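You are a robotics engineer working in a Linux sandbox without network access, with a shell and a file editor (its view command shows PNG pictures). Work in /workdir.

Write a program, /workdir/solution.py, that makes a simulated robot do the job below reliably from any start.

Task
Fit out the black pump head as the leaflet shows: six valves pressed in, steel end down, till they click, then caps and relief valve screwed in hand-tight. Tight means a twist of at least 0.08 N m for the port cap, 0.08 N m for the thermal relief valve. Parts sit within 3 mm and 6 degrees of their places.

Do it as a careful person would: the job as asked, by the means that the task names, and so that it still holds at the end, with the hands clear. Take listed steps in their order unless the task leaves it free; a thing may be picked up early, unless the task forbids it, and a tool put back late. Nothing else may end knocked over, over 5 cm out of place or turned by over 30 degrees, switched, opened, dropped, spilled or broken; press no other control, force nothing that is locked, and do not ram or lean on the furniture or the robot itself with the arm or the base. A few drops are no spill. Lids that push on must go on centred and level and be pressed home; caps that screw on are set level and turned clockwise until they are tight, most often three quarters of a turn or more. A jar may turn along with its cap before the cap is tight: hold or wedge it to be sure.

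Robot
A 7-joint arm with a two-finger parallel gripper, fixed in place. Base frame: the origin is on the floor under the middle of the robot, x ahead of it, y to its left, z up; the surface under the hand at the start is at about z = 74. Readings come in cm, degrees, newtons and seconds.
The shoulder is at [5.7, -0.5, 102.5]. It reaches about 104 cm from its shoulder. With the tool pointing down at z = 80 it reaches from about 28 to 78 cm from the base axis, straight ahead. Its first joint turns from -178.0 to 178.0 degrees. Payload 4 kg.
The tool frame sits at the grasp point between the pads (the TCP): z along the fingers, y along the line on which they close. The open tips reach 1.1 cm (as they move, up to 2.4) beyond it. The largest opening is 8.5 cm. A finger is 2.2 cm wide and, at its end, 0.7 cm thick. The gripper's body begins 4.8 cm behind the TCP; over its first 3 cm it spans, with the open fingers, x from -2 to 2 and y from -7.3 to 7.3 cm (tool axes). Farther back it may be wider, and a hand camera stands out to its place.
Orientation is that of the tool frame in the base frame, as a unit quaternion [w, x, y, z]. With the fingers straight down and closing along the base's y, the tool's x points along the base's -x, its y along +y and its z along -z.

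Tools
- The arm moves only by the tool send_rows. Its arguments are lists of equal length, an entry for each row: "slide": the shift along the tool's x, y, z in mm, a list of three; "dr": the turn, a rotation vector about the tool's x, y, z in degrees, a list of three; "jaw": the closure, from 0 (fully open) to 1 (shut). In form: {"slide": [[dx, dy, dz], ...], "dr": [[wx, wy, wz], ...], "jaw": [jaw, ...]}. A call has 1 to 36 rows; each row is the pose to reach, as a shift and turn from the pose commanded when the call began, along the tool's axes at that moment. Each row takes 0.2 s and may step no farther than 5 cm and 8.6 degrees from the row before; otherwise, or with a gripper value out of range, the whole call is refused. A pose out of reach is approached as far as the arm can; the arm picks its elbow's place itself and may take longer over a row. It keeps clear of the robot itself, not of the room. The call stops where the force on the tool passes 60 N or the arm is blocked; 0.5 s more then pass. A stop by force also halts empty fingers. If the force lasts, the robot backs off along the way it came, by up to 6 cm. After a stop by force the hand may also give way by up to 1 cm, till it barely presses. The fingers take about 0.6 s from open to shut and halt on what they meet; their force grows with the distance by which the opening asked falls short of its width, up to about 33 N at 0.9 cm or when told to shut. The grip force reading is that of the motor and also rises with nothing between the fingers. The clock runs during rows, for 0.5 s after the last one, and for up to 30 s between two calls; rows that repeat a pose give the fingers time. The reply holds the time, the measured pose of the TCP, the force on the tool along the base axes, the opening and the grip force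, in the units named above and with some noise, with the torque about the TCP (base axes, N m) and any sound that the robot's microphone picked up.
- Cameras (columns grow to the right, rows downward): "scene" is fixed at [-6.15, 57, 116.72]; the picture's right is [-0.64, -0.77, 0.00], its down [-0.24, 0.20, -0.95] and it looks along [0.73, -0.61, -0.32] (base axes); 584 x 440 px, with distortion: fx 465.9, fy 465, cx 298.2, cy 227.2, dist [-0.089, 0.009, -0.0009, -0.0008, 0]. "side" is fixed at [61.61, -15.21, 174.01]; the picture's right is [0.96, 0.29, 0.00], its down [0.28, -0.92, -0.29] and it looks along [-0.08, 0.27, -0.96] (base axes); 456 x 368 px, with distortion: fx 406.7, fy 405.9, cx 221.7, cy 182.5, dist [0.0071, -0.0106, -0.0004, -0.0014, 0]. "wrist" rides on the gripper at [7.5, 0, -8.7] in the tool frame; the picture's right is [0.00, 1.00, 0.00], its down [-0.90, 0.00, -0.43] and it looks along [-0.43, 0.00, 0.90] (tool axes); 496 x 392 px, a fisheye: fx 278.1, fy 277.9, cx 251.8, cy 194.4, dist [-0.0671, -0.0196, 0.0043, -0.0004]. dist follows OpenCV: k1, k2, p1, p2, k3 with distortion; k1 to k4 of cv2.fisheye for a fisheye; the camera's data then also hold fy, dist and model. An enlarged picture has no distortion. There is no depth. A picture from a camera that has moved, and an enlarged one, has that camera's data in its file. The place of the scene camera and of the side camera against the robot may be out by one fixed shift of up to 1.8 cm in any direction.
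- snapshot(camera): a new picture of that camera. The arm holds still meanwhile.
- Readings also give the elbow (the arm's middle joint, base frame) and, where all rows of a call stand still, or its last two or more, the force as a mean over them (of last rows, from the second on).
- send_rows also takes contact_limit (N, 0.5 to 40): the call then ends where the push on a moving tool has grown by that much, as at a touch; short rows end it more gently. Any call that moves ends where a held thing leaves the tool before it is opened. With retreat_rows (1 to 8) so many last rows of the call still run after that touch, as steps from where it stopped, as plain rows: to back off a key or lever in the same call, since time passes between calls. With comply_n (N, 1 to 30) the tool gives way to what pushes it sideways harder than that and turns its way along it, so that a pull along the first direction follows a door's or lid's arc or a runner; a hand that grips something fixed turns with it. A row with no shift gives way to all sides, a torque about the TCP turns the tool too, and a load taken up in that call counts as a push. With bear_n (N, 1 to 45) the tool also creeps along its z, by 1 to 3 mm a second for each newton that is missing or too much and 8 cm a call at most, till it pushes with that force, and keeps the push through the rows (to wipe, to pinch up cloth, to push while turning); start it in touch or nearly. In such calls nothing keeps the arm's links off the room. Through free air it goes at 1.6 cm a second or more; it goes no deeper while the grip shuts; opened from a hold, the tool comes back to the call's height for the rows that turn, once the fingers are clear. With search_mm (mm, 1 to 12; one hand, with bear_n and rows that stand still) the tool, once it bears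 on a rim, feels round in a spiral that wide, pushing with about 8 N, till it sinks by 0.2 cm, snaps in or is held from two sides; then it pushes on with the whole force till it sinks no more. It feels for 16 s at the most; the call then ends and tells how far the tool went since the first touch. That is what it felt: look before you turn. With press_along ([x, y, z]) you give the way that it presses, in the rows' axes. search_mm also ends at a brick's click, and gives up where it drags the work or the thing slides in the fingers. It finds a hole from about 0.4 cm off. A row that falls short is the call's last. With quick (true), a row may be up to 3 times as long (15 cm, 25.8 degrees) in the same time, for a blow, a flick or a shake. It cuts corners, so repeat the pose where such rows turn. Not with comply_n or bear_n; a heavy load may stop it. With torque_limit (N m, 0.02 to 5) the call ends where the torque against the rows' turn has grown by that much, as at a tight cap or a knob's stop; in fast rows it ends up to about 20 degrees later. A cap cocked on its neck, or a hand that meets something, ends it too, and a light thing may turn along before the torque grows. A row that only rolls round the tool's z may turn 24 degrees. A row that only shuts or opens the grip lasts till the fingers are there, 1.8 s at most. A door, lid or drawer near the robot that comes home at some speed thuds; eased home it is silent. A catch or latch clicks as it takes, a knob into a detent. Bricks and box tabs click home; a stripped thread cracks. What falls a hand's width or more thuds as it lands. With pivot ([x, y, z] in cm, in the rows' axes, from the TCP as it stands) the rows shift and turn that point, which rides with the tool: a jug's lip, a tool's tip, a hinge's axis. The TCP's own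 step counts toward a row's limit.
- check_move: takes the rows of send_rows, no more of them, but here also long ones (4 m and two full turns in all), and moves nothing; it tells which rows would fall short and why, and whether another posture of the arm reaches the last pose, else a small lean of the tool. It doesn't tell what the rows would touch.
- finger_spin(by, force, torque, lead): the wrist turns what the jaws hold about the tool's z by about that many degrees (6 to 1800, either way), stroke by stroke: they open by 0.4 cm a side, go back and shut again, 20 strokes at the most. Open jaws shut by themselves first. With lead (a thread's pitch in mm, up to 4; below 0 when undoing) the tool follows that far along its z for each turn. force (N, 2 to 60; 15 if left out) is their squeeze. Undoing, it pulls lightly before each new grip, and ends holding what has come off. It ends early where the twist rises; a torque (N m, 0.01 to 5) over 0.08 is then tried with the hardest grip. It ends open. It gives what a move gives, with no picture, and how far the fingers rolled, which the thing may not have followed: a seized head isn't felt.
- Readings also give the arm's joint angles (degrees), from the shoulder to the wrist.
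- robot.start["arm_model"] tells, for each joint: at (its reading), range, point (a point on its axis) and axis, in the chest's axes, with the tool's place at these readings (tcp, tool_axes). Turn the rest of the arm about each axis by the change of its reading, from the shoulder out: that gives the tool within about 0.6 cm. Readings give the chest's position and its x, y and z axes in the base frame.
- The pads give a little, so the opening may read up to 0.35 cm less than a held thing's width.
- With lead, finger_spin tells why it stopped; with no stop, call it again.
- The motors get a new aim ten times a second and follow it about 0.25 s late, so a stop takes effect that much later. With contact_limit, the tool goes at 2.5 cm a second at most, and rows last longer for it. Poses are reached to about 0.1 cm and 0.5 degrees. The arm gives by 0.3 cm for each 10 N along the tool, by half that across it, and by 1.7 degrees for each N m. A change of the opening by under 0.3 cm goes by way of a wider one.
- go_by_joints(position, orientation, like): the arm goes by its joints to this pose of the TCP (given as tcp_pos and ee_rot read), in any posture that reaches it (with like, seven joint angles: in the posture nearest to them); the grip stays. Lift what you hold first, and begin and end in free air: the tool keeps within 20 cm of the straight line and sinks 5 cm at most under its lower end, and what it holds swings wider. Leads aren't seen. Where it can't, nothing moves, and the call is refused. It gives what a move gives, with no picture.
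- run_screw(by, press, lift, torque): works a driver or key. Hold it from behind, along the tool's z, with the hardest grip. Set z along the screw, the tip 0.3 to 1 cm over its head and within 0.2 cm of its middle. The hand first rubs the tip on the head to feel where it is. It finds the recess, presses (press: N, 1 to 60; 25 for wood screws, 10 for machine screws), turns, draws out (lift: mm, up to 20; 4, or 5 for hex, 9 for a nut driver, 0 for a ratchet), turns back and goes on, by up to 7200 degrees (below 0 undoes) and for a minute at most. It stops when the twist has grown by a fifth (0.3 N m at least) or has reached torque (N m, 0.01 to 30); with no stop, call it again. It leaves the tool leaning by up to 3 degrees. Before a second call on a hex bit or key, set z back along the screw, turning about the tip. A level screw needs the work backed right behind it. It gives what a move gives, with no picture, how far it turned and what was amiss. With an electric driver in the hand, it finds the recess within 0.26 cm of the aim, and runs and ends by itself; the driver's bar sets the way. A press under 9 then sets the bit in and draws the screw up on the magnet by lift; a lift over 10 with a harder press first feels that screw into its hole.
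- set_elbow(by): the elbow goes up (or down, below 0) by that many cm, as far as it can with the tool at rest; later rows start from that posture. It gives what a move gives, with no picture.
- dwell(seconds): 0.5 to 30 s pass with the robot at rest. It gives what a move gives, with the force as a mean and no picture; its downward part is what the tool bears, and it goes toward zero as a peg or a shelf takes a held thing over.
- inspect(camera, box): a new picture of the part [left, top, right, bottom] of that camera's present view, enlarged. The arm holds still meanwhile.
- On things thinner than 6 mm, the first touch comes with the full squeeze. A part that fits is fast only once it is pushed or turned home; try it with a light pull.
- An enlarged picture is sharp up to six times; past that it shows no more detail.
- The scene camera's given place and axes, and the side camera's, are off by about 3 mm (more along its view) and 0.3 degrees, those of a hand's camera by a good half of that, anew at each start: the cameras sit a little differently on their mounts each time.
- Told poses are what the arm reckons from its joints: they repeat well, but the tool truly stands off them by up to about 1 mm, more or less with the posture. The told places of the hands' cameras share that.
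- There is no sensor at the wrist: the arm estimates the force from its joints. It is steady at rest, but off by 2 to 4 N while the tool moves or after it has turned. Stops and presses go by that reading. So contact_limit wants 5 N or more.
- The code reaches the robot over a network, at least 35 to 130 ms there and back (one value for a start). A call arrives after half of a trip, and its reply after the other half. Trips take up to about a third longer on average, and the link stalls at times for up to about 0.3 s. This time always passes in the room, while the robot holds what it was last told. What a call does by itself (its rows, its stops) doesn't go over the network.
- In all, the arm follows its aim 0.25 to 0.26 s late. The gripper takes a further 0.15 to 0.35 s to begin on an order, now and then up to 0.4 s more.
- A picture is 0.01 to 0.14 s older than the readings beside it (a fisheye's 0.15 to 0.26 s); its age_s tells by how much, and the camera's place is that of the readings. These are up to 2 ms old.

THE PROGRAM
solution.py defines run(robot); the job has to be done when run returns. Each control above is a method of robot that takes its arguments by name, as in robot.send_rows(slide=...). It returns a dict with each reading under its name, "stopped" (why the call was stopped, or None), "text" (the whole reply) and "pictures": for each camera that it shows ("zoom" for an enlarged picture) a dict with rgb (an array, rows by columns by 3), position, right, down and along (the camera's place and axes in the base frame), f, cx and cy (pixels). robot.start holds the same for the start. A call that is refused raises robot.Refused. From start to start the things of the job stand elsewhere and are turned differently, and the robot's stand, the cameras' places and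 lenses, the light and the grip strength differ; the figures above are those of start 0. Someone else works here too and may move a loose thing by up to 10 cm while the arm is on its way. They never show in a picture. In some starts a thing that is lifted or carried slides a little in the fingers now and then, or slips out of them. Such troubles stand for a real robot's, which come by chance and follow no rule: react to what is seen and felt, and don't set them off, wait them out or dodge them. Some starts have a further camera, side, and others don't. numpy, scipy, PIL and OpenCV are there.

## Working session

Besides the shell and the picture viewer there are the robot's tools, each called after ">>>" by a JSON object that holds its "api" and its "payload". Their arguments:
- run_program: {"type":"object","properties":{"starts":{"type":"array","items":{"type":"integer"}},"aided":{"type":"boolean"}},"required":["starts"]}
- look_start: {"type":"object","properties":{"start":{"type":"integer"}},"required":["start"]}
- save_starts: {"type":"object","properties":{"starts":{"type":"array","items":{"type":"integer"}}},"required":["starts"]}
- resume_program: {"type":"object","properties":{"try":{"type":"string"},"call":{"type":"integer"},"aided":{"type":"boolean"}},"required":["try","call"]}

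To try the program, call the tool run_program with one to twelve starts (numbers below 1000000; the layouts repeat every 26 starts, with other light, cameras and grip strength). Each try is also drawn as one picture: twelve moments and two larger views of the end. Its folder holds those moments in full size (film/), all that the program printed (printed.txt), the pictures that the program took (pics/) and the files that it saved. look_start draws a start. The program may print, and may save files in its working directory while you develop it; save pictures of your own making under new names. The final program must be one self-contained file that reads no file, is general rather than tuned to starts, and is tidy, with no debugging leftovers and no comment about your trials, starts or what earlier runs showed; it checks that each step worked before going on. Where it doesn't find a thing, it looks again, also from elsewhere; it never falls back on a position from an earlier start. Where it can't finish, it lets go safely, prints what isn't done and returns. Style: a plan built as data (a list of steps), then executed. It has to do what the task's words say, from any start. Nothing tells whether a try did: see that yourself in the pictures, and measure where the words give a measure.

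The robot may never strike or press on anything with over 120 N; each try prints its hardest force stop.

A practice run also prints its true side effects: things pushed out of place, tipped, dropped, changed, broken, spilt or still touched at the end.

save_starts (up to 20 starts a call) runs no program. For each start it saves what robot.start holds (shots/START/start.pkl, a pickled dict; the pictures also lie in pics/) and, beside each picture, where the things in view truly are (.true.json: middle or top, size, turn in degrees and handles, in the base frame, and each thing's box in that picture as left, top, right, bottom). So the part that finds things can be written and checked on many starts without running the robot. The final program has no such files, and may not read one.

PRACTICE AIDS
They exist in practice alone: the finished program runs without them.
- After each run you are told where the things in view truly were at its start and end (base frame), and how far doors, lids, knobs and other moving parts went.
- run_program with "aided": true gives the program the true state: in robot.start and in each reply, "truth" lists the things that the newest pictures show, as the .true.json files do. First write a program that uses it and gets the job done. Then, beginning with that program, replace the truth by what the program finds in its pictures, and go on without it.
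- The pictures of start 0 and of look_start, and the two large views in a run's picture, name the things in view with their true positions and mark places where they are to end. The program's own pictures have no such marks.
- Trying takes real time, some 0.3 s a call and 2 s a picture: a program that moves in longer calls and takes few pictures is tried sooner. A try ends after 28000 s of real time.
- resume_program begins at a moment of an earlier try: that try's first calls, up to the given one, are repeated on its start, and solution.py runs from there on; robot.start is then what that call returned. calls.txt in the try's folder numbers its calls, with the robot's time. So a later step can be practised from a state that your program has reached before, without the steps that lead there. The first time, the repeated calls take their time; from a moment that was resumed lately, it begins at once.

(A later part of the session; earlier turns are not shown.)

```bash
cd /workdir && cat src/a_base.py
```

```text
"""Fit out the pump head: press in six valves, then screw in six caps and the relief valve.

Lengths are in cm and angles in degrees. Everything is found with the hand's camera: the head by its
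port rings, the loose parts by matching their outlines.
"""
import re
from collections import namedtuple
from itertools import product

import cv2
import numpy as np
from scipy.fft import irfft2, next_fast_len, rfft2
from scipy.ndimage import distance_transform_edt, gaussian_filter1d, map_coordinates, maximum_filter
from scipy.optimize import least_squares, minimize
from scipy.spatial.transform import Rotation

Step = namedtuple('Step', 'kind port fastening')
PLAN = ([Step('valve', port, 'press') for port in range(6)]
        + [Step('cap', port, 'screw') for port in range(6)]
        + [Step('relief', 6, 'screw')])

# depth: how far the fingers reach down a standing part; station: height of the grip on a fallen one;
# mouth, sink: its foot over the rim where it begins to be guided, and under the rim once set in;
# stand: its top over the rim once home.
Kind = namedtuple('Kind', 'name depth station opening mouth sink stand')
KINDS = {'valve': Kind('valve', 1.0, 1.6, 2.8, -1.0, 1.4, 0.9),
         'cap': Kind('port cap', 1.1, 1.6, 3.8, 0.85, 0.4, 1.35),
         'relief': Kind('thermal relief valve', 2.0, 3.5, 2.8, 0.0, 0.45, 3.38)}
TIGHT, TIGHT_ENOUGH = 0.2, 0.11  # N m: the twist asked for, and the least accepted if the fingers slip first
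MISSES = ([(0, 0), (0, 0)], [(0, 0), (0.07, 0), (-0.07, 0)], [(0, 0), (0, 0.07), (0, -0.07)])  # aims round a port
DRAG = 2.6  # a rolling part stays under the fingertips for so long a pull

# The pump head in its own frame: ports, rings round them, and blocks as (middle, half size, top).
PORTS = np.array([[-4.6, 2.5], [0, 2.5], [4.6, 2.5], [-4.6, -2.5], [0, -2.5], [4.6, -2.5], [0, 6.7]])
RING_OUTER = np.array([1.731] * 6 + [1.265])
RING_INNER = np.array([1.385] * 6 + [0.805])
RIM = 5.8
BLOCKS = (((0, 0), (6.9, 4.8), RIM), ((0, 6.0), (1.7, 2.4), RIM), ((0, 0), (9.2, 1.5), 3.8),
          ((0, 0), (6.0, 5.4), 2.6), ((0, 1.7), (8.8, 7.3), 1.0))

BENCH_GUESS = 74.0
TIP = 2.35  # from the TCP to the tips of nearly shut fingers
WRIST = 33.3  # from the tips back to the wrist
ARM_SPAN = 71.3  # from the shoulder to the wrist
UP = np.array([0.0, 0.0, 1.0])


# ---------------------------------------------------------------- geometry

def turn(axis, degrees):
    return Rotation.from_rotvec(np.radians(degrees) * np.asarray(axis, float)).as_matrix()


def heading(degrees):
    a = np.radians(degrees)
    return np.stack([np.cos(a), np.sin(a)], -1)


def azimuth(v):
    return np.degrees(np.arctan2(v[1], v[0]))


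def wrap(degrees, period=360.0):
    return (degrees + period / 2) % period - period / 2


def unit(v):
    return v / np.maximum(np.linalg.norm(v, axis=-1, keepdims=True), 1e-9)


def apart(a, b):
    """Level distance."""
    return np.linalg.norm(a[..., :2] - b[..., :2], axis=-1)


def at_height(xy, z):
    xy = np.asarray(xy, float)[..., :2]
    return np.concatenate([xy, np.full(xy.shape[:-1] + (1,), float(z))], -1)


def grid(centre, half, step):
    u = np.arange(-round(half / step), round(half / step) + 1) * step
    return np.stack(np.meshgrid(centre[0] + u, centre[1] + u), -1)


def hand_down(yaw, lean=0.0, roll=0.0):
    """Fingers down, the camera toward `yaw`, the tips leaning that way by `lean`."""
    return Rotation.from_euler('ZYX', [yaw, -lean, roll + 180], degrees=True).as_matrix()


def hand_outline(width):
    """Points on the outside of the hand and wrist, from the fingertips along the tool's axes."""
    h = width / 2
    rows = [(1.1, h, 0), (1.1, h + 0.7, 0), (0.7, h + 1.35, 0.5), (1.1, h + 0.7, 1.9), (0.7, h + 1.4, 2.3),
            (1.4, h + 1.9, 3.7), (1.4, h + 3.3, 4.2), (1.6, h + 4.0, 6.3), (2.0, 7.0, 9.3), (2.0, 2.0, 7.1)]
    points = [(i * x, j * y, -back) for x, y, back in rows for i in (-1, -0.5, 0, 0.5, 1) for j in (-1, 1)]
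    points += [(x, y, -back) for y in (-1.7, 0, 1.7)
               for x, back in ((-5.4, 9.8), (-3.7, 11.8), (6.5, 11.7), (9.0, 10.6), (9.8, 12.8), (7.7, 15.8))]
    points += [(*4.7 * heading(a), -back) for a in range(0, 360, 45) for back in range(14, 36, 3)]
    return np.array(points)


def block_gap(sideways, above):
    """Distance to an upright block, from the distances to its side and its top."""
    return np.where((sideways > 0) & (above > 0), np.hypot(sideways, above), np.maximum(sideways, above))


# ---------------------------------------------------------------- pictures

class View:
    """A picture with its camera, which sits off its told place by `mount`."""

    def __init__(self, picture, mount=np.zeros(6)):
        self.picture = picture
        self.rgb = picture['rgb']
        told = np.array([picture['right'], picture['down'], picture['along']], float).T
        self.axes = told @ Rotation.from_rotvec(mount[3:]).as_matrix()
        self.eye = np.asarray(picture['position'], float) + told @ mount[:3]

    def project(self, points):
        p = self.picture
        c = (np.asarray(points, float) - self.eye) @ self.axes
        if p.get('model') == 'fisheye':
            r = np.hypot(c[..., 0], c[..., 1]) + 1e-9
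            t = np.minimum(np.arctan2(r, c[..., 2]), 1.45)
            scale = t * np.polyval([*p['dist'][::-1], 1.0], t * t) / r
        else:
            scale = 1 / np.maximum(c[..., 2], 1e-3)
        return np.stack([p['cx'] + p['f'] * c[..., 0] * scale,
                         p['cy'] + p.get('fy', p['f']) * c[..., 1] * scale], -1)

    def on_plane(self, pixels, z):
        """Where pixels of an enlarged picture lie at height z."""
        p = self.picture
        rays = at_height((pixels - [p['cx'], p['cy']]) / p['f'], 1) @ self.axes.T
        return (self.eye + rays * ((z - self.eye[2]) / rays[..., 2:]))[..., :2]

    def sample(self, points):
        """The colours at a two-dimensional array of points."""
        return cv2.remap(self.rgb.astype(np.float32), self.project(points).astype(np.float32), None,
                         cv2.INTER_LINEAR, borderMode=cv2.BORDER_REPLICATE)

    def sees(self, points, margin=2):
        pixels = self.project(points)
        inside = (pixels > margin) & (pixels < np.array(self.rgb.shape[1::-1]) - 1 - margin)
        return inside.all(-1) & (unit(points - self.eye) @ self.axes[:, 2] > 0.5)


# ---------------------------------------------------------------- finding the head

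def port_places(head):
    return head[:2] + PORTS @ turn(UP, head[2])[:2, :2].T


def head_pattern(yaw, step):
    """Weights for bright rings on a black body, and for that body alone."""
    d = np.linalg.norm(grid((0, 0), 8.6, step)[..., None, :] - port_places(np.array([0, 0, yaw])), axis=-1)
    ring = ((d > RING_INNER) & (d < RING_OUTER)).any(-1)
    gap = (d - RING_OUTER).min(-1)
    body = (gap > 0.1) & (gap < 0.42)
    return (ring / ring.sum() - body / body.sum()).astype(np.float32), (body / body.sum()).astype(np.float32)


def spot_head(view, centre, half, heights, yaws, step):
    """The best match of the seven port rings: (score, [x, y, yaw], rim height)."""
    xy = grid(centre, half, step)
    patterns = [head_pattern(yaw, step) for yaw in yaws]
    best = (-1.0, None, None)
    for z in heights:
        points = at_height(xy, z)
        seen = view.sees(points)
        light = np.log(view.sample(points).max(-1) + 12)
        typical = np.percentile(light[seen], 75)
        light[~seen] = typical
        ridge = cv2.morphologyEx(light, cv2.MORPH_TOPHAT, np.ones((2 * round(0.4 / step) + 1,) * 2)).clip(0, 0.4)
        dark = np.clip(typical - light, 0, 0.7)
        for yaw, (rings, body) in zip(yaws, patterns):
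            score = cv2.filter2D(ridge, -1, rings) * cv2.filter2D(dark, -1, body) / 0.28
            i = np.unravel_index(score.argmax(), score.shape)
            if score[i] > best[0]:
                best = (float(score[i]), np.array([*xy[i], yaw]), z)
    return best


def ring_edge(view, centre, z, radius):
    """Pixels of the sharpest step from bright to dark near a level circle."""
    radii = radius + np.linspace(-0.22, 0.22, 41)
    points = at_height(centre + radii[:, None, None] * heading(np.arange(0, 360, 5)), z)
    light = np.log(view.sample(points).mean(-1) + 10)
    best = gaussian_filter1d(light, 2.3, axis=0, order=1, mode='nearest').argmin(0)
    good = (best > 0) & (best < 40) & view.sees(points[20])
    return view.project(points[best, np.arange(72)])[good]


def ring_middle(view, centre, radius, ahead):
    """The middle of a port ring, from the part of it that lies toward `ahead`."""
    points = view.on_plane(ring_edge(view, centre[:2], centre[2], radius), centre[2]) - centre[:2]
    points = points[points @ ahead[:2] > 0.3]
    fit = least_squares(lambda x: np.r_[(apart(points, x) - radius) / 0.015, x / 0.1], [0, 0], loss='cauchy')
    return centre + at_height(fit.x, 0)


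def ring_edges(view, head, z):
    """Edge pixels of each port ring, starting from a rough pose of the head."""
    _, head, z = spot_head(view, head[:2], 12, z + np.arange(-1.2, 1.3, 0.3), head[2] + np.arange(-3, 3.1, 1.5), 0.1)
    return [ring_edge(view, centre, z, radius) for centre, radius in zip(port_places(head), RING_OUTER)]


def fit_head(views, edges, head, z):
    """The head's pose and the camera's error on its mount, with the share of edges that agree."""
    def misfit(x):
        out = []
        for view, rings in zip(views, edges):
            view = View(view.picture, x[3:])
            out += [apart(view.on_plane(pixels, z), centre) - radius
                    for pixels, centre, radius in zip(rings, port_places(x[:3]), RING_OUTER)]
        return np.concatenate(out)

    spread = np.array([0.2, 0.2, 0.5, 0.003, 0.003, 0.003])
    x = least_squares(lambda x: np.r_[misfit(x) / 0.03, 3 * x[3:] / spread], np.r_[head, np.zeros(6)],
                      loss='soft_l1', x_scale='jac').x
    return x[:3], x[3:], np.sum(np.abs(misfit(x)) < 0.06) / (72 * len(PORTS) * len(views))
```

```bash
cd /workdir && cat src/e_job.py | head -420
```

```text
# ---------------------------------------------------------------- the job

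class Trouble(Exception):
    """Something did not go as it should, but another try may do."""


class DeadEnd(Exception):
    """The job cannot go on."""


class Job:
    def __init__(self, robot):
        self.arm = Arm(robot)
        self.bench = None
        self.held = None  # the part in the fingers, in the hand's frame
        self.aside = 0.0  # where the camera sees the middle between the fingers
        self.last_seen = None  # where the part being worked on was last known to be
        self.head_before = {}  # for each kind, pictures of the head before its parts went in
        self.missed = False  # whether the last grip on a fallen part failed
        self.rounds = 0

    @property
    def level(self):
        """The height at which the fingertips pass over everything."""
        return self.bench.rim + 4.6

    def clues(self, centre, half):
        return Clues(self.arm.zoom(centre, half), self.bench.wood)

    # ---- looking

    def find_head(self):
        arm, guess = self.arm, BENCH_GUESS + RIM
        view = View(arm.lens)
        for bearing in (0, -40, 40, -75, 75, None):
            score, head, _ = spot_head(view, view.eye[:2] + [8, 0], 45, [guess], range(0, 360, 3), 0.2)
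            if score > 0.15 and self.measure_head(head, guess):
                return
            if bearing is not None:
                arm.move(at_height(arm.tip, max(arm.tip[2], guess + 18)))
                arm.raise_elbow(at_height(arm.shoulder[:2] + 50 * heading(bearing), guess + 24))
                arm.move(width=8.5, settle=True)
                view = arm.snapshot()
        raise DeadEnd('the pump head was not found')

    def view_head(self, head, rim):
        """Pictures of the whole head from three sides."""
        arm, views = self.arm, []
        for yaw in arm.bearing(head) + np.array([90, -90, 0]):
            arm.travel(at_height(head[:2] - 4 * heading(yaw), rim + 6), yaw, 0, rim + 6, width=8.5, settle=True)
            views.append(arm.zoom(at_height(head, rim), 10))
        return views

    def measure_head(self, head, rim):
        """Fix the head's pose and the camera's mount by three pictures and a touch."""
        arm = self.arm
        arm.raise_elbow(at_height(head[:2] - 4 * heading(arm.bearing(head)), rim + 14))
        views = self.view_head(head, rim)
        edges = [ring_edges(view, head, rim) for view in views]
        head, _, share = fit_head(views, edges, head, rim)
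        if share < 0.6:
            return False
        felt = self.feel(port_places(head)[[0, 1, 3, 4]].mean(0), rim, 6, 1.2)
        arm.move(arm.tip + 4 * UP)
        if abs(felt - rim) > 1.1:
            return False
        head, arm.mount, _ = fit_head(views, edges, head, felt)
        self.bench, self.last_seen = Bench(head, felt), head
        return True

    def survey(self):
        """Look over the bench from a ring of places, other ones each time."""
        arm, bench = self.arm, self.bench
        first = arm.bearing(bench.head) + 30 * self.rounds
        self.rounds += 1
        for angle in first + np.arange(0, 360, 60):
            under = bench.head[:2] + 19 * heading(angle)
            yaw = arm.bearing(under)
            tip = at_height(under - 5 * heading(yaw), bench.z + 23)
            arm.travel(tip, yaw, arm.least_lean(tip, yaw, 10), self.level, width=8.5, settle=True)
            for spot in bench.read(arm.snapshot(), arm.hides):
                part = bench.recognise([self.clues(spot, 4)], spot, SHAPES)
                if part is None or all(apart(part.centre, thing.centre) > 1.5 for thing in bench.things):
                    bench.things.append(part or Thing(spot))
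        bench.things = [thing for thing in bench.things if thing.kind or bench.from_edge(thing.centre[None]) > 0]

    def look_at(self, spot, half):
        """Close pictures of a spot from three sides, none of them from across the head."""
        arm, bench, clues = self.arm, self.bench, []
        for side in sorted((-70, 0, 70), reverse=arm.yaw > arm.bearing(spot)):
            yaw = arm.bearing(spot) + side
            tip = at_height(spot, max(self.level, spot[2] + 6))
            if spot[2] < bench.rim and bench.surface(spot[:2] + np.arange(1, 4)[:, None] * heading(yaw)).max() > spot[2]:
                tip[:2] -= 11 * heading(yaw)
            lean = arm.least_lean(tip, yaw)
            tip[2] += max(0, 2 - bench.headroom(tip + hand_outline(8.5) @ hand_down(yaw, lean).T)) / 0.6
            arm.travel(tip, yaw, lean, self.level, width=8.5, settle=True)
            clues.append(self.clues(spot, half))
        return clues

    def identify(self, spot, kinds):
        """Look closely at a spot; the thing there, or None. On the head or against it, it may lie in any way."""
        bench = self.bench
        spot = at_height(spot, bench.surface(spot) + 1)
        clues = self.look_at(spot, 4.5)
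        if bench.head_gap(spot) > 3:
            return bench.recognise(clues, spot, SHAPES, 2.0, (0, 93, 180))
        return bench.recognise(clues, spot, kinds, 2.0, range(0, 181, 15), np.arange(-1.6, 1.5, 0.1))

    def examine(self, thing):
        """Find out what a thing is and how it lies."""
        part = self.identify(thing.centre, [thing.kind] if thing.kind else KINDS)
        thing.examined, thing.kind = True, None
        if part or self.bench.head_gap(thing.centre) < 3:
            self.bench.things.remove(thing)
        if part:
            self.bench.add(part)

    def search_head(self, kind):
        """Look for a part that has fallen on the head or against it."""
        bench = self.bench
        for spot in bench.changes(self.head_before[kind], self.view_head(bench.head, bench.rim), kind):
            part = self.identify(spot, [kind])
            if part and part.kind == kind:
                return bench.add(part)

    def locate(self, kind):
        """The part to take next. While one of its kind is missing, search outward from where it was last seen."""
        bench = self.bench
        for _ in range(3):
            old = list(bench.things)
            if bench.lacks(kind):
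                self.survey()
            if bench.lacks(kind):
                self.search_head(kind)
            unknown = [thing for thing in bench.loose(None) if apart(thing.centre, bench.head) < 36]
            for thing in sorted(unknown, key=lambda thing: apart(thing.centre, self.last_seen) + 15 * (thing in old)):
                if bench.lacks(kind) and thing in bench.things and not thing.examined:
                    self.examine(thing)
            if bench.loose(kind):
                return min(bench.loose(kind), key=lambda part: (bench.stands(part), apart(part.centre, bench.head)))
            bench.things = [thing for thing in bench.things if thing.kind in KINDS]
        raise DeadEnd(f'no {KINDS[kind].name} was found')

    # ---- taking and putting down

    def room(self, tip, yaw, lean, width, but=None):
        """The least gap round the hand at a pose and on the way down to it, and its headroom there."""
        points = tip + hand_outline(width) @ hand_down(yaw, lean).T
        return self.bench.gap(np.r_[points, points + 1.5 * UP, points + 3 * UP], but), self.bench.headroom(points)

    def standing_grip(self, part):
        """The pose (tip, yaw, lean) with most room to take a standing part from above."""
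        arm, kind = self.arm, KINDS[part.kind]
        bearing = arm.bearing(part.centre)
        sides = np.arange(-90, 91, 10)
        if part.kind == 'cap':
            sides = wrap(azimuth(part.rot[:, 0]) + 30 - bearing, 60) + np.arange(-60, 61, 60)
        options = []
        for side in sides:
            yaw = bearing + side
            lean = arm.least_lean(at_height(part.centre, self.level + 1), yaw)
            tip = part.centre + UP * (SHAPES[part.kind].height / 2 - kind.depth + 1.1 * np.sin(np.radians(lean)))
            gap, headroom = self.room(tip, yaw, lean, kind.opening, part)
            merit = min(gap, 1.0) + 0.3 * min(headroom, 1.5) - 0.002 * abs(side) - 0.02 * lean
            options.append((merit, tip, yaw, lean))
        return max(options, key=lambda option: option[0])[1:]

    def reach(self, *pose, **options):
        arrived = self.arm.travel(*pose, **options)
        if self.held:
            self.check_grip()
        if not arrived:
            raise Trouble('the arm did not get there')

    def take(self, part):
        """Check a standing part from just above it, and grip it."""
        arm, bench = self.arm, self.bench
        tip, yaw, lean = self.standing_grip(part)
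        opening = KINDS[part.kind].opening
        bench.things.remove(part)
        self.reach(at_height(tip, max(tip[2] + 3, bench.z + 5)), yaw, lean, self.level, width=opening, settle=True)
        seen = bench.recognise([self.clues(part.centre, 3.2)], part.centre, [part.kind], 0.8)
        if seen is None or not bench.stands(seen):
            raise Trouble('the part is not where it was')
        if part.kind == 'cap':
            yaw += wrap(azimuth(seen.rot[:, 0]) + 30 - yaw, 60)
        self.grip(seen, tip + at_height(seen.centre - part.centre, 0), yaw, lean)

    def grip(self, part, tip, yaw, lean):
        arm = self.arm
        tip = tip - self.aside * hand_down(yaw, lean)[:, 1]
        arm.move(at_height(tip, arm.tip[2]), yaw, lean)
        arm.move(tip, contact_limit=8, step=0.5)
        if arm.at[2] > tip[2] + 0.4:
            raise Trouble('the fingers met something on the way down')
        arm.move(width=0)
        if arm.width < 1.2:
            raise Trouble('the fingers shut on nothing')
        centre = (part.centre - arm.at) @ arm.turned
        self.held = Thing(np.array([centre[0], self.aside, centre[2]]), arm.turned.T @ part.rot, part.kind)

    def in_hand(self, tip, rot):
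        """The held part as it is with the hand at that pose."""
        return Thing(tip + rot @ self.held.centre, rot @ self.held.rot, self.held.kind)

    def check_grip(self):
        if self.arm.width < 1.2:
            raise Trouble('the part slipped out of the fingers')

    def carry(self, goal, yaw, lean, above):
        """Bring the held part's lowest point to `above` over a goal; returns the tips' place for the goal itself."""
        part = self.in_hand(np.zeros(3), hand_down(yaw, lean))
        tip = goal - part.centre + part.drop() * UP
        level = self.bench.rim + 2.6 + tip[2] - goal[2]
        self.reach(tip + above * UP, yaw, lean, level, step=3, settle=True)
        return tip

    def let_go(self, opening):
        self.arm.move(width=opening)
        self.held = None

    def free_place(self, leans):
        """A roomy spot of the bench, well inside its edges, and a yaw at which the hand can lean so there."""
        arm, bench = self.arm, self.bench
        spots = at_height(bench.cells[::10, ::10].reshape(-1, 2), bench.z + 1.2)
        gaps, inland = bench.gap(spots[:, None]), bench.from_edge(spots)
        merits = 0.2 * np.minimum(gaps, 5) + 0.08 * np.minimum(inland, 15) - 0.03 * apart(spots, bench.head)
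        usable = (gaps > 2) & (inland > 5) & (apart(spots, arm.shoulder) > 32)
        options = []
        for spot, merit in zip(spots[usable], merits[usable]):
            for yaw in arm.bearing(spot) + np.array([-90, -65, 65, 90]):
                if all(42 < arm.stretch(spot, yaw, lean) < 68 for lean in leans):
                    points = np.concatenate([spot + hand_outline(4.5) @ hand_down(yaw, lean).T for lean in leans])
                    room = min(bench.gap(points), bench.headroom(points), 2.5)
                    options.append((merit + room - 0.01 * apart(spot, arm.at), at_height(spot, bench.z), yaw))
        if not options:
            raise Trouble('there is no room on the bench')
        return max(options, key=lambda option: option[0])[1:]

    def put_down(self, lean):
        """Set the held part on the bench with the hand at that lean, leaving room to turn it if it is not upright."""
        arm = self.arm
        upright = self.in_hand(arm.at, hand_down(arm.yaw, lean)).rot[2, 2] > 0.95
        spot, yaw = self.free_place((lean, 0) if upright else (-30, 60))
        tip = self.carry(spot, yaw, lean, 2.0)
        arm.move(tip - 0.5 * UP, contact_limit=6, step=0.3)
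        self.bench.things.append(self.in_hand(arm.at, arm.turned))
        self.last_seen = spot
        self.let_go(arm.width + 1.4)
        arm.move(arm.tip + 3 * UP, step=1)

    def turning_grip(self, part):
        """A pose to take a fallen part and the lean that sets it down as nearly upright as can be, or None."""
        arm, bench, axis = self.arm, self.bench, part.rot[:, 2]
        half, width = SHAPES[part.kind].height / 2, KINDS[part.kind].opening + 0.4
        station = part.centre + axis * (KINDS[part.kind].station - half)
        core = part.centre + np.linspace(0.45 - half, half - 0.45, 9)[:, None] * axis
        bearing = arm.bearing(station)
        if abs(axis[2]) > 0.97:
            yaws = azimuth(part.rot[:, 0]) + 30 + np.arange(0, 360, 60 if part.kind == 'cap' else 15)
        else:
            yaws = azimuth(axis) + np.array([0, 180])
        options = []
        for yaw, lean, deeper in product(bearing + wrap(yaws - bearing), range(-35, 61, 5), (0.7, 0.4, 0.15)):
            rot, stretch = hand_down(yaw, lean), arm.stretch(station + 5 * UP, yaw, lean)
            if abs(yaw - bearing) > 115 or not (42 if lean > 30 else 30) < stretch < ARM_SPAN:
                continue
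            tip = station + deeper * rot[:, 2]
            points = tip + hand_outline(width) @ rot.T
            tip = tip + UP * max(0, np.max(bench.surface(points) + 0.15 - points[:, 2]))
            gap, headroom = self.room(tip, yaw, lean, width, part)
            across, _, beyond = ((tip - core) @ rot).T
            if gap < 0 or headroom < -0.5 or not np.any((np.abs(across) < 0.9) & (beyond > 0.05)):
                continue
            across, _, beyond = (tip - station) @ rot
            merit = 3 * min(gap, 0.4) + min(headroom, 1) + 1.5 * min(beyond, 0.3) + 0.2 * beyond - 0.3 * abs(across)
            tilt = np.degrees(np.arctan2(axis[:2] @ heading(yaw), axis[2]))
            for goal in (0, -90, 90):
                last = wrap(lean + tilt - goal)
                if -36 <= last <= 63:
                    cost = 0.8 * (goal != 0) + 0.002 * (abs(lean - 12) + abs(last - 12) + abs(yaw - bearing))
                    options.append((merit - cost, tip, yaw, lean, last))
        return max(options, key=lambda option: option[0])[1:] if options else None

    def turn_over(self, part):
        """Take a fallen part and set it down again, upright or a quarter turn from it; failing that, shift it."""
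        bench = self.bench
        bench.things.remove(part)
        grip = self.turning_grip(part)
        sunk = part.centre[2] - part.drop() < bench.surface(part.centre) - 0.5
        if sunk and grip is None:
            raise Trouble('the fallen part cannot be reached')
        if not sunk and (grip is None or self.missed):
            self.missed = False
            return self.drag(part)
        tip, yaw, lean, last = grip
        self.missed = True
        self.reach(tip + 3.5 * UP, yaw, lean, self.level + 2, width=KINDS[part.kind].opening + 0.4, settle=True)
        self.grip(part, tip, yaw, lean)
        self.missed = False
        self.put_down(last)

    def drag(self, part):
        """Rest shut fingertips on a part that cannot be gripped where it lies, and draw it toward the open."""
        arm, bench = self.arm, self.bench
        top = part.centre + UP * (SHAPES[part.kind].rims @ part.rot[2]).max()
        options = []
        for way in at_height(heading(np.arange(0, 360, 15)), 0):
            path = part.centre + np.arange(1, 5)[:, None] * way
            merit = (2 * min(bench.gap(path), SHAPES[part.kind].radius) + 0.3 * min(bench.gap(path[-1:]), 5)
                     + 0.2 * min(bench.from_edge(path)[-1], 10) - 0.1 * max(apart(path[-1], arm.shoulder), 65))
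            for yaw in arm.bearing(top) + np.arange(-90, 91, 15):
                lean = arm.least_lean(top + 5 * UP, yaw)
                gap, headroom = np.min([self.room(top + far * way, yaw, lean, 0) for far in (0.4, 2, 4)], 0)
                options.append((merit + 3 * min(gap, 0.4) + min(headroom, 1) - 0.02 * lean
                                + 0.2 * abs(heading(yaw) @ way[:2]), way, yaw, lean))
        way, yaw, lean = max(options, key=lambda option: option[0])[1:]
        self.reach(top + 0.4 * way + UP, yaw, lean, self.level + 2, width=0, settle=True)
        arm.move(arm.tip - 1.6 * UP, contact_limit=5, step=0.2)
        arm.move(arm.tip + DRAG * way - 0.1 * UP, step=0.3)
        arm.move(arm.tip + 3 * UP, step=1)
        self.last_seen = part.centre + 0.7 * DRAG * way
        bench.things.append(Thing(self.last_seen, part.rot, part.kind))

    # ---- fitting

    def measure_grip(self, port):
        """Just over a port, see how the part sits in the fingers; returns the port's place in that picture."""
        arm, shape = self.arm, SHAPES[self.held.kind]
        part, (ahead, across, _) = self.in_hand(arm.at, arm.turned), arm.turned.T
        clues = [self.clues(part.centre - 0.3 * UP, 3)]

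        def between_fingers(points):
            return np.abs((points - arm.at) @ across - self.aside) < arm.width / 2

        shifts = np.mgrid[-0.3:0.31:0.06, -0.24:0.25:0.06, -1.2:0.31:0.06].reshape(3, -1).T
        places = part.centre + shifts @ np.array([np.cross(UP, across), across, UP])
        rots = [turn(across, pitch) @ part.rot for pitch in range(-18, 19, 6)]
        guesses = [(part.centre, part.rot)] + [found[1:] for found in scan(shape, rots, places, clues)[:2]]
        free = np.array([[*ahead, 0, 0, 0], [*across, 0, 0, 0], [*arm.turned[:, 2], 0, 0, 0],
                         [0, 0, 0, *across / 2], [0, 0, 0, *UP]])
        fits = [polish(shape, *guess, clues, free, between_fingers) for guess in guesses]
        scores = [agreement(shape, *fit, clues, between_fingers)[0] for fit in fits]
        if max(scores) < 0.45:
            raise Trouble('the part does not sit in the fingers as it should')
        centre, rot = fits[np.argmax(scores)]
        self.held = Thing((centre - arm.at) @ arm.turned, arm.turned.T @ rot, self.held.kind)
        self.aside = self.held.centre[1]
        return ring_middle(clues[0].view, self.bench.ports[port], RING_OUTER[port], ahead)

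    def set_in(self, port):
        """Carry the held part to a port and lower it in; let go only once it is deep enough."""
        arm, kind, place = self.arm, KINDS[self.held.kind], self.bench.ports[port]
        bearing = arm.bearing(place)
        yaw = bearing + wrap(self.bench.head[2] + 45 - bearing, 90)
        self.carry(place, yaw, arm.lean, 2.0)
        for misses in MISSES:
            aim = self.measure_grip(port)
            axis = self.held.rot[:, 2]
            lean = np.degrees(np.arctan2(axis[0], -axis[2]))
            foot = self.held.centre - axis * SHAPES[self.held.kind].height / 2
            tip = aim - hand_down(yaw, lean) @ foot
            arm.move(at_height(tip, arm.tip[2]), yaw, lean)
            for miss in misses:
                arm.move(at_height(arm.tip, tip[2] + kind.mouth + 0.35), contact_limit=7, step=0.4)
                arm.steer(foot, aim[:2] + miss)
                arm.move(at_height(arm.tip, tip[2] - kind.sink - 0.4), contact_limit=10, step=0.25)
                self.check_grip()
                if tip[2] - arm.at[2] > kind.sink - 0.22:
                    return self.let_go(arm.width + 0.8)
            arm.move(at_height(arm.tip, tip[2] + 2.0), step=1, settle=True)
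            self.check_grip()
        raise Trouble('the part does not go into its port')

    def feel(self, place, top, force, above=0.8):
        """Push down with shut fingertips on what should reach up to `top`; returns the height they get to."""
        arm = self.arm
        start = at_height(place, top + above) - self.aside * hand_down(arm.yaw)[:, 1]
        arm.travel(start, arm.yaw, 0, top + above)
        arm.move(width=0)
        arm.move(at_height(start, top - above - 0.03 * force), contact_limit=force, step=0.25)
        return arm.at[2]

    def press(self, step):
        """Press a valve till it clicks."""
        arm, home = self.arm, self.bench.rim + KINDS[step.kind].stand
        for force in (14, 22, 30):
            top = self.feel(self.bench.ports[step.port], home, force)
            arm.move(at_height(arm.tip, home + 1.2))
            if abs(top - home) > 0.45:
                break
            if top < home + (0.2 if 'snap' in arm.heard else 0.1 if force == 30 else -1):
                return
        raise Trouble('the valve did not click home')

    def screw(self, step):
        """Turn a part in till it is tight, and feel that it has gone down; undo it where it binds too high."""
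        arm, place, kind = self.arm, self.bench.ports[step.port], KINDS[step.kind]
        top, yaw, way = place[2] - kind.sink + SHAPES[step.kind].height, arm.yaw, 1
        home = place[2] + kind.stand
        for _ in range(5):
            grip = at_height(place, top - 0.55 * kind.depth) - self.aside * hand_down(yaw)[:, 1]
            arm.move(at_height(grip, max(grip[2], arm.tip[2])), yaw, 0, width=kind.opening, step=1, settle=True)
            arm.move(grip, contact_limit=8, step=0.4)
            tight = arm.spin(way) and way > 0
            arm.move(width=max(arm.width, kind.opening))
            arm.move(at_height(arm.tip, top + 0.8))
            arm.move(yaw=yaw, lean=0)
            top = self.feel(place, top - 0.3, 6)
            arm.move(at_height(arm.tip, top + 0.8))
            if top < home - 0.25:
                raise Trouble('the part is not in its port')
            if tight and top < home + 0.15:
                return
            way = -1 if tight else 1
        raise DeadEnd(f'the {kind.name} does not screw home')

    def fit(self, step):
        """Carry out one step of the plan, trying again where something goes wrong."""
```

```bash
cd /workdir && sed -n 420,480p src/e_job.py; cat src/c_arm.py; cat src/d_bench.py
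```

```text
        """Carry out one step of the plan, trying again where something goes wrong."""
        arm, bench, kind = self.arm, self.bench, KINDS[step.kind]
        if step.kind not in self.head_before:
            self.head_before[step.kind] = self.view_head(bench.head, bench.rim)
        for _ in range(14):
            if arm.contorted():
                arm.travel(at_height(arm.tip, bench.z + 23), arm.yaw, 0, bench.z + 23)
                arm.raise_elbow(at_height(bench.head, bench.z + 23))
            part = self.locate(step.kind)
            try:
                if bench.stands(part):
                    self.take(part)
                    arm.heard = ''
                    self.set_in(step.port)
                    getattr(self, step.fastening)(step)
                    centre = bench.ports[step.port] + UP * (kind.stand - SHAPES[step.kind].height / 2)
                    return bench.fitted.append(Thing(centre, kind=step.kind))
                if part.examined:
                    self.turn_over(part)
                else:
                    self.examine(part)
            except Trouble as trouble:
                print(f'{kind.name} at port {step.port + 1}: {trouble}; trying again')
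                self.last_seen = arm.at
                self.clear_away()
                arm.raise_elbow(at_height(bench.head, bench.z + 23))
        raise DeadEnd(f'the {kind.name} could not be fitted')

    def clear_away(self):
        """Put down what is held and lift the open hand clear."""
        arm = self.arm
        try:
            if self.held and arm.width > 1.2:
                self.put_down(np.clip(arm.lean, -30, 60))
        except Trouble as trouble:
            print(trouble)
        self.let_go(max(arm.width + 0.8, 2.8))
        arm.move(at_height(arm.tip, max(arm.tip[2], self.level + 3)))


def run(robot):
    job, left = Job(robot), list(PLAN)
    try:
        job.find_head()
        while left:
            job.fit(left[0])
            left.pop(0)
    except (DeadEnd, robot.Refused) as trouble:
        print(f'Stopped: {trouble}.')
    if job.bench:
        job.clear_away()
        job.arm.move(job.arm.tip + 8 * UP)
    if left:
        print('Not done:', ', '.join(f'{KINDS[step.kind].name} {step.port + 1}' for step in left))
    else:
        print('All parts are fitted.')
# ---------------------------------------------------------------- the arm

class Arm:
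    """Moves the fingertips by poses (place, yaw, lean) and takes pictures with the hand's camera."""

    def __init__(self, robot):
        self.robot = robot
        self.mount = np.zeros(6)
        self.heard = ''
        model = robot.start['arm_model']['point']
        self.shoulder = np.array([*model[0][:2], model[1][2]]) + robot.start['chest position']
        self.note(robot.start)
        self.sync()
        self.jaw = float(np.clip(1 - self.width / 8.5, 0, 1))
        self.lens = robot.start['pictures']['wrist']
        first = View(self.lens)
        self.eye_in_hand = (first.eye - self.at) @ self.turned
        self.axes_in_hand = self.turned.T @ first.axes

    def note(self, reply):
        """Keep the readings; `at` and `turned` are measured, `tip` and `rot` commanded."""
        self.reply = reply
        self.turned = Rotation.from_quat(np.roll(reply['ee_rot'], -1)).as_matrix()
        self.at = reply['tcp_pos'] + TIP * self.turned[:, 2]
        self.width = reply['gripper_width']
        self.heard += ' '.join(line for line in reply['text'].splitlines() if line.startswith('heard'))

    def sync(self):
        """Take the measured pose as the commanded one, its yaw unwound as the joints are."""
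        self.tip, self.rot = self.at.copy(), self.turned.copy()
        q = self.reply['joint angles']
        rough = q[0] - q[2] * np.cos(np.radians(q[1])) - q[4] * np.cos(np.radians(q[1] + q[3])) + q[6]
        yaw, pitch, roll = Rotation.from_matrix(self.rot).as_euler('ZYX', degrees=True)
        self.yaw, self.lean, self.roll = rough + wrap(yaw - rough), -pitch, wrap(roll - 180)

    def bearing(self, place):
        return azimuth(place[:2] - self.shoulder[:2])

    def stretch(self, tip, yaw, lean):
        return np.linalg.norm(tip - WRIST * hand_down(yaw, lean)[:, 2] - self.shoulder)

    def least_lean(self, tip, yaw, least=0):
        """The lean that brings a place within reach."""
        return next((lean for lean in range(least, 40) if self.stretch(tip, yaw, lean) < ARM_SPAN), 40)

    def contorted(self):
        q = self.reply['joint angles']
        return q[5] < 0 or max(abs(q[2]), abs(q[4])) > 80

    def raise_elbow(self, tip):
        """Go by the joints into the elbow-up posture, with the camera facing away from the robot."""
        yaw = self.bearing(tip)
        lean = self.least_lean(tip, yaw)
        rot = hand_down(yaw, lean)
        try:
            self.note(self.robot.go_by_joints(position=(tip - TIP * rot[:, 2]).tolist(),
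                                              orientation=np.roll(Rotation.from_matrix(rot).as_quat(), 1).tolist(),
                                              like=[float(yaw), 40, 0, 70, 0, 70, 0]))
            self.sync()
        except self.robot.Refused:
            self.move(tip, yaw, lean)

    def rows(self, poses):
        rots = np.array([hand_down(*pose[3:]) for pose in poses])
        shifts = poses[:, :3] - self.tip - TIP * (rots[:, :, 2] - self.rot[:, 2])
        return dict(slide=(10 * shifts @ self.rot).tolist(), jaw=[self.jaw] * len(poses),
                    dr=Rotation.from_matrix(self.rot.T @ rots).as_rotvec(degrees=True).tolist())

    def follow(self, path, width=None, step=4.0, settle=False, **options):
        """Run through poses in straight legs; True if the last one was reached."""
        if width is not None:
            self.jaw = float(np.clip(1 - width / 8.5, 0, 1))
        poses, last = [], np.r_[self.tip, self.yaw, self.lean, self.roll]
        for pose in (np.r_[pose, 0.0] for pose in path):
            way = pose - last
            count = max(1, np.linalg.norm(way[:3]) / step, (np.hypot(*way[3:5]) + abs(way[5])) / 7.5)
            poses += list(np.linspace(last, pose, int(np.ceil(count)) + 1)[1:])
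            last = pose
        poses += [last] * 2 * settle
        for part in np.array_split(poses, -(-len(poses) // 23)):
            self.note(self.robot.send_rows(**self.rows(part), **options))
            self.tip, (self.yaw, self.lean, self.roll) = part[-1, :3], part[-1, 3:]
            self.rot = hand_down(*part[-1, 3:])
            if self.reply['stopped'] or 'out of reach' in self.reply['text']:
                self.sync()
                break
        error = np.linalg.norm(self.at - last[:3])
        if settle and error > 0.15:
            self.sync()
        return not self.reply['stopped'] and error < 0.8

    def move(self, tip=None, yaw=None, lean=None, **options):
        return self.follow([(*(self.tip if tip is None else tip), self.yaw if yaw is None else yaw,
                             self.lean if lean is None else lean)], **options)

    def travel(self, tip, yaw, lean, level, **options):
        """Go up to `level`, across, and down to a pose."""
        path = [(*self.tip[:2], level, self.yaw, self.lean)] if self.tip[2] < level - 0.3 else []
        path += [(*tip[:2], level, yaw, lean)] if tip[2] < level - 0.3 else []
        return self.follow(path + [(*tip, yaw, lean)], **options)

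    def steer(self, point, goal):
        """Bring a point that rides with the hand over a goal."""
        for _ in range(2):
            error = at_height(goal[:2] - (self.at + self.turned @ point)[:2], 0)
            if np.linalg.norm(error) < 0.08 or not self.move(self.tip + 0.7 * error):
                break

    def spin(self, way):
        """Screw what is between the fingers in (way 1) or out (-1); True if it turned tight."""
        for _ in range(2):
            self.note(self.robot.finger_spin(by=1080 * way, force=20, torque=TIGHT, lead=1.5 * way))
            why = self.reply['stopped'] or ''
            if why:
                break
        self.sync()
        self.jaw = float(np.clip(1 - self.width / 8.5, 0, 1))
        twist = re.search(r'about ([\d.]+) N m', why)
        return float(twist[1]) >= TIGHT_ENOUGH if twist else 'rose to the torque' in why

    def snapshot(self):
        return View(self.robot.snapshot(camera='wrist')['pictures']['wrist'], self.mount)

    def zoom(self, centre, half):
        """An enlarged picture of the ball of radius `half` about `centre`."""
        axes = self.turned @ self.axes_in_hand
        now = View(dict(self.lens, position=self.at + self.turned @ self.eye_in_hand,
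                        right=axes[:, 0], down=axes[:, 1], along=axes[:, 2]))
        size = np.clip(self.lens['f'] * np.arctan(half / np.linalg.norm(centre - now.eye)), 36, 190)
        middle = np.clip(now.project(centre), size, np.array(now.rgb.shape[1::-1]) - 1 - size)
        box = [int(v) for v in (*(middle - size), *(middle + size))]
        return View(self.robot.inspect(camera='wrist', box=box)['pictures']['zoom'], self.mount)

    def hides(self, points):
        """Which points the open hand covers in its camera's picture."""
        x, y, z = np.moveaxis((points - self.at) @ self.turned - self.eye_in_hand, -1, 0)
        return (z < -x) | ((z < -1.9 * x) & (np.abs(y) > -0.36 * x))


# ---------------------------------------------------------------- what is on the bench

class Thing:
    """Something loose. `kind` is None unless it is known as one of the shapes."""

    def __init__(self, centre, rot=np.eye(3), kind=None):
        self.centre, self.rot, self.kind = centre, rot, kind
        self.examined = False

    def gap(self, points):
        radius, height = (SHAPES[self.kind].radius, SHAPES[self.kind].height) if self.kind else (1.4, 3.6)
        local = (points - self.centre) @ self.rot
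        return block_gap(np.hypot(local[..., 0], local[..., 1]) - radius, np.abs(local[..., 2]) - height / 2)

    def drop(self):
        """From the middle down to the lowest point."""
        return -(SHAPES[self.kind].rims @ self.rot[2]).min()


def orientations(kind, tilt):
    """A part's orientations at this tilt of its axis."""
    yaws = np.arange(0, 360, 12 / np.sin(np.radians(tilt))) if 0 < tilt < 180 else (0,)
    return [turn(UP, yaw) @ turn([0, 1, 0], tilt) @ turn(UP, spin)
            for yaw in yaws for spin in ((0, 20, 40) if SHAPES[kind].hexagon else (0,))]


class Bench:
    """The head, the loose things round it, and how far the bare top reaches."""
    CELL, HALF = 0.2, 40

    def __init__(self, head, rim):
        self.head, self.rim, self.z = head, rim, rim - RIM
        self.ports = at_height(port_places(head), rim)
        self.things, self.fitted = [], []
        self.wood = None
        self.cells = grid(head, self.HALF, self.CELL)
        self.votes = 1.0 * (self.head_gap(at_height(self.cells, self.z)) < 2)  # for bare wood, less those against
        self.inland = np.zeros(self.votes.shape)

    def off_blocks(self, points):
        """For each block of the head, how far points lie beside it, and the height of its top."""
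        local = (points[..., :2] - self.head[:2]) @ turn(UP, self.head[2])[:2, :2]
        return [((np.abs(local - middle) - half).max(-1), self.z + top) for middle, half, top in BLOCKS]

    def head_gap(self, points):
        return np.min([block_gap(beside, points[..., 2] - top) for beside, top in self.off_blocks(points)], 0)

    def surface(self, points):
        """The height of the head or the bench under points."""
        return np.max([np.where(beside < 0, top, self.z) for beside, top in self.off_blocks(points)], 0)

    def from_edge(self, points):
        """How far points lie inside the bare top."""
        cells = (points[..., 1::-1] - self.cells[0, 0, ::-1]) / self.CELL
        return map_coordinates(self.inland, np.moveaxis(cells, -1, 0), order=1, mode='nearest')

    def gap(self, points, but=None):
        """The least distance from each set of points to the head and the things."""
        gaps = [self.head_gap(points)] + [thing.gap(points) for thing in self.things + self.fitted if thing is not but]
        return np.min(gaps, (0, -1))

    def headroom(self, points):
        """The same for whatever stands beyond the bare top, taken as a steep bank."""
        return np.min(0.6 * (points[..., 2] - self.z) + 0.8 * self.from_edge(points), -1)

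    def loose(self, kind):
        return [thing for thing in self.things if thing.kind == kind]

    def add(self, part):
        """Note an examined part, instead of whatever was thought to be at its place."""
        part.examined = True
        self.things = [thing for thing in self.things if apart(thing.centre, part.centre) > 1.8] + [part]

    def lacks(self, kind):
        """Whether a part of this kind is neither fitted nor known to be at hand."""
        return sum(thing.kind == kind for thing in self.things + self.fitted) < sum(step.kind == kind for step in PLAN)

    def stands(self, part):
        return part.rot[2, 2] > 0.99 and abs(part.centre[2] - part.drop() - self.z) < 0.4

    def read(self, view, hides):
        """Add a wide picture to the map; forget what it shows to be gone, and return the new spots."""
        points = at_height(self.cells, self.z + 1.2)
        colours = cv2.GaussianBlur(view.sample(points), (0, 0), 0.6)
        seen = view.sees(points, 12) & ~hides(points)
        toward = view.eye - points
        for rise in (0, 2, 4, 6):
            seen &= self.head_gap(points + toward * rise / toward[..., 2:] - 0.25 * rise * UP) > 0.3
        if self.wood is None:
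            self.wood = np.median(np.log(colours[seen & (apart(points, self.head) < 18)] + 10), 0)
        red, green, blue = np.moveaxis(np.log(colours + 10) - self.wood, -1, 0)
        bare = seen & (np.abs(red - green) < 0.09) & (np.abs(green - blue - 0.03) < 0.15) & (red > -0.7)
        self.votes += 2 * bare - seen
        pieces = cv2.morphologyEx(np.uint8(self.votes > 0), cv2.MORPH_OPEN, np.ones((7, 7)))
        top = cv2.morphologyEx(pieces, cv2.MORPH_CLOSE, np.ones((31, 31))) > 0
        self.inland = self.CELL * (distance_transform_edt(top) - distance_transform_edt(~top))

        def spread(image, cm):
            return cv2.GaussianBlur(image.astype(np.float32), (0, 0), cm / self.CELL)

        dx, dy = (cv2.Sobel(np.log(colours + 50), -1, *order) / 8 for order in ((1, 0), (0, 1)))
        weight = seen / (np.sum(dx * dx + dy * dy, -1) + 0.06 ** 2)
        xx, yy, xy = (spread(weight * term.sum(-1), 0.55) for term in (dx * dx, dy * dy, dx * dy))
        busy = (xx + yy) / 2 - 1.25 * np.hypot((xx - yy) / 2, xy)
        clear = (spread(seen, 0.7) > 0.8) & (apart(points, view.eye) < 0.75 * toward[..., 2])
        peaks = (busy == maximum_filter(busy, 15)) & (busy > 0.15) & clear & (spread(bare, 2.5) > 0.35 * spread(seen, 2.5))
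        for thing in list(self.things):
            near = apart(points, thing.centre) < 1.2
            if near.any() and clear[near].all() and busy[near].max() < 0.1:
                self.things.remove(thing)
        return [spot for spot in points[peaks] if all(apart(spot, thing.centre) > 2 for thing in self.things)]

    def changes(self, before, now, kind):
        """The spots on and beside the head that differ most between two sets of pictures, fitted parts aside."""
        cells = grid(self.head, 15, self.CELL)
        points = np.dstack([cells, self.surface(cells) + 0.8])
        change = np.mean([np.abs(np.log((old.sample(points) + 20) / (new.sample(points) + 20))).max(-1).clip(0, 0.6)
                          for old, new in zip(before, now)], 0)
        change[self.head_gap(points) > 2.5] = 0
        for part in self.fitted:
            change[(part.kind == kind) & (apart(points, part.centre) < SHAPES[kind].radius + 0.4)] = 0
        change = cv2.GaussianBlur(change, (0, 0), 0.6 / self.CELL)
        peaks = (change == maximum_filter(change, 15)) & (change > 0.15)
        return points[peaks][np.argsort(-change[peaks])[:3]]

    def recognise(self, clues, spot, kinds, reach=1.4, tilts=(0, 180), rises=(0,)):
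        """The thing near a spot that agrees best with the pictures, or None. It is sought at these tilts, and
        resting so much higher than the surface."""
        cells = grid(spot, reach, 0.06).reshape(-1, 2)
        ground = np.concatenate([np.c_[cells, self.surface(cells) + rise] for rise in rises])
        ground = ground[np.abs(ground[:, 2] + 1 - spot[2]) < 2.2]
        best, found = 0.52, None
        for kind in kinds:
            shape, guesses = SHAPES[kind], []
            for tilt in tilts if kind in KINDS else (0,):
                rots = orientations(kind, tilt)
                places = ground + UP * min(Thing(spot, rot, kind).drop() for rot in rots)
                for part in self.fitted:
                    places = places[(part.kind != kind) | (np.linalg.norm(places - part.centre, axis=-1) > 1.6)]
                guesses += scan(shape, rots, places, clues)[:3 if 0 < tilt < 180 else 1]
            for _, *pose in sorted(guesses, key=lambda guess: -guess[0])[:6]:
                centre, rot = polish(shape, *pose, clues, np.eye(6) if len(clues) > 1 else np.eye(6)[[0, 1, 5]])
                edges, colour = agreement(shape, centre, rot, clues)
                rise = centre[2] - Thing(centre, rot, kind).drop() - self.surface(centre)
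                if edges > best and colour > 0.22 and edges + 0.5 * colour > 0.78 and rises[0] - 0.3 < rise < rises[-1] + 0.3:
                    best, found = edges, Thing(centre, rot, kind)
        return found
```

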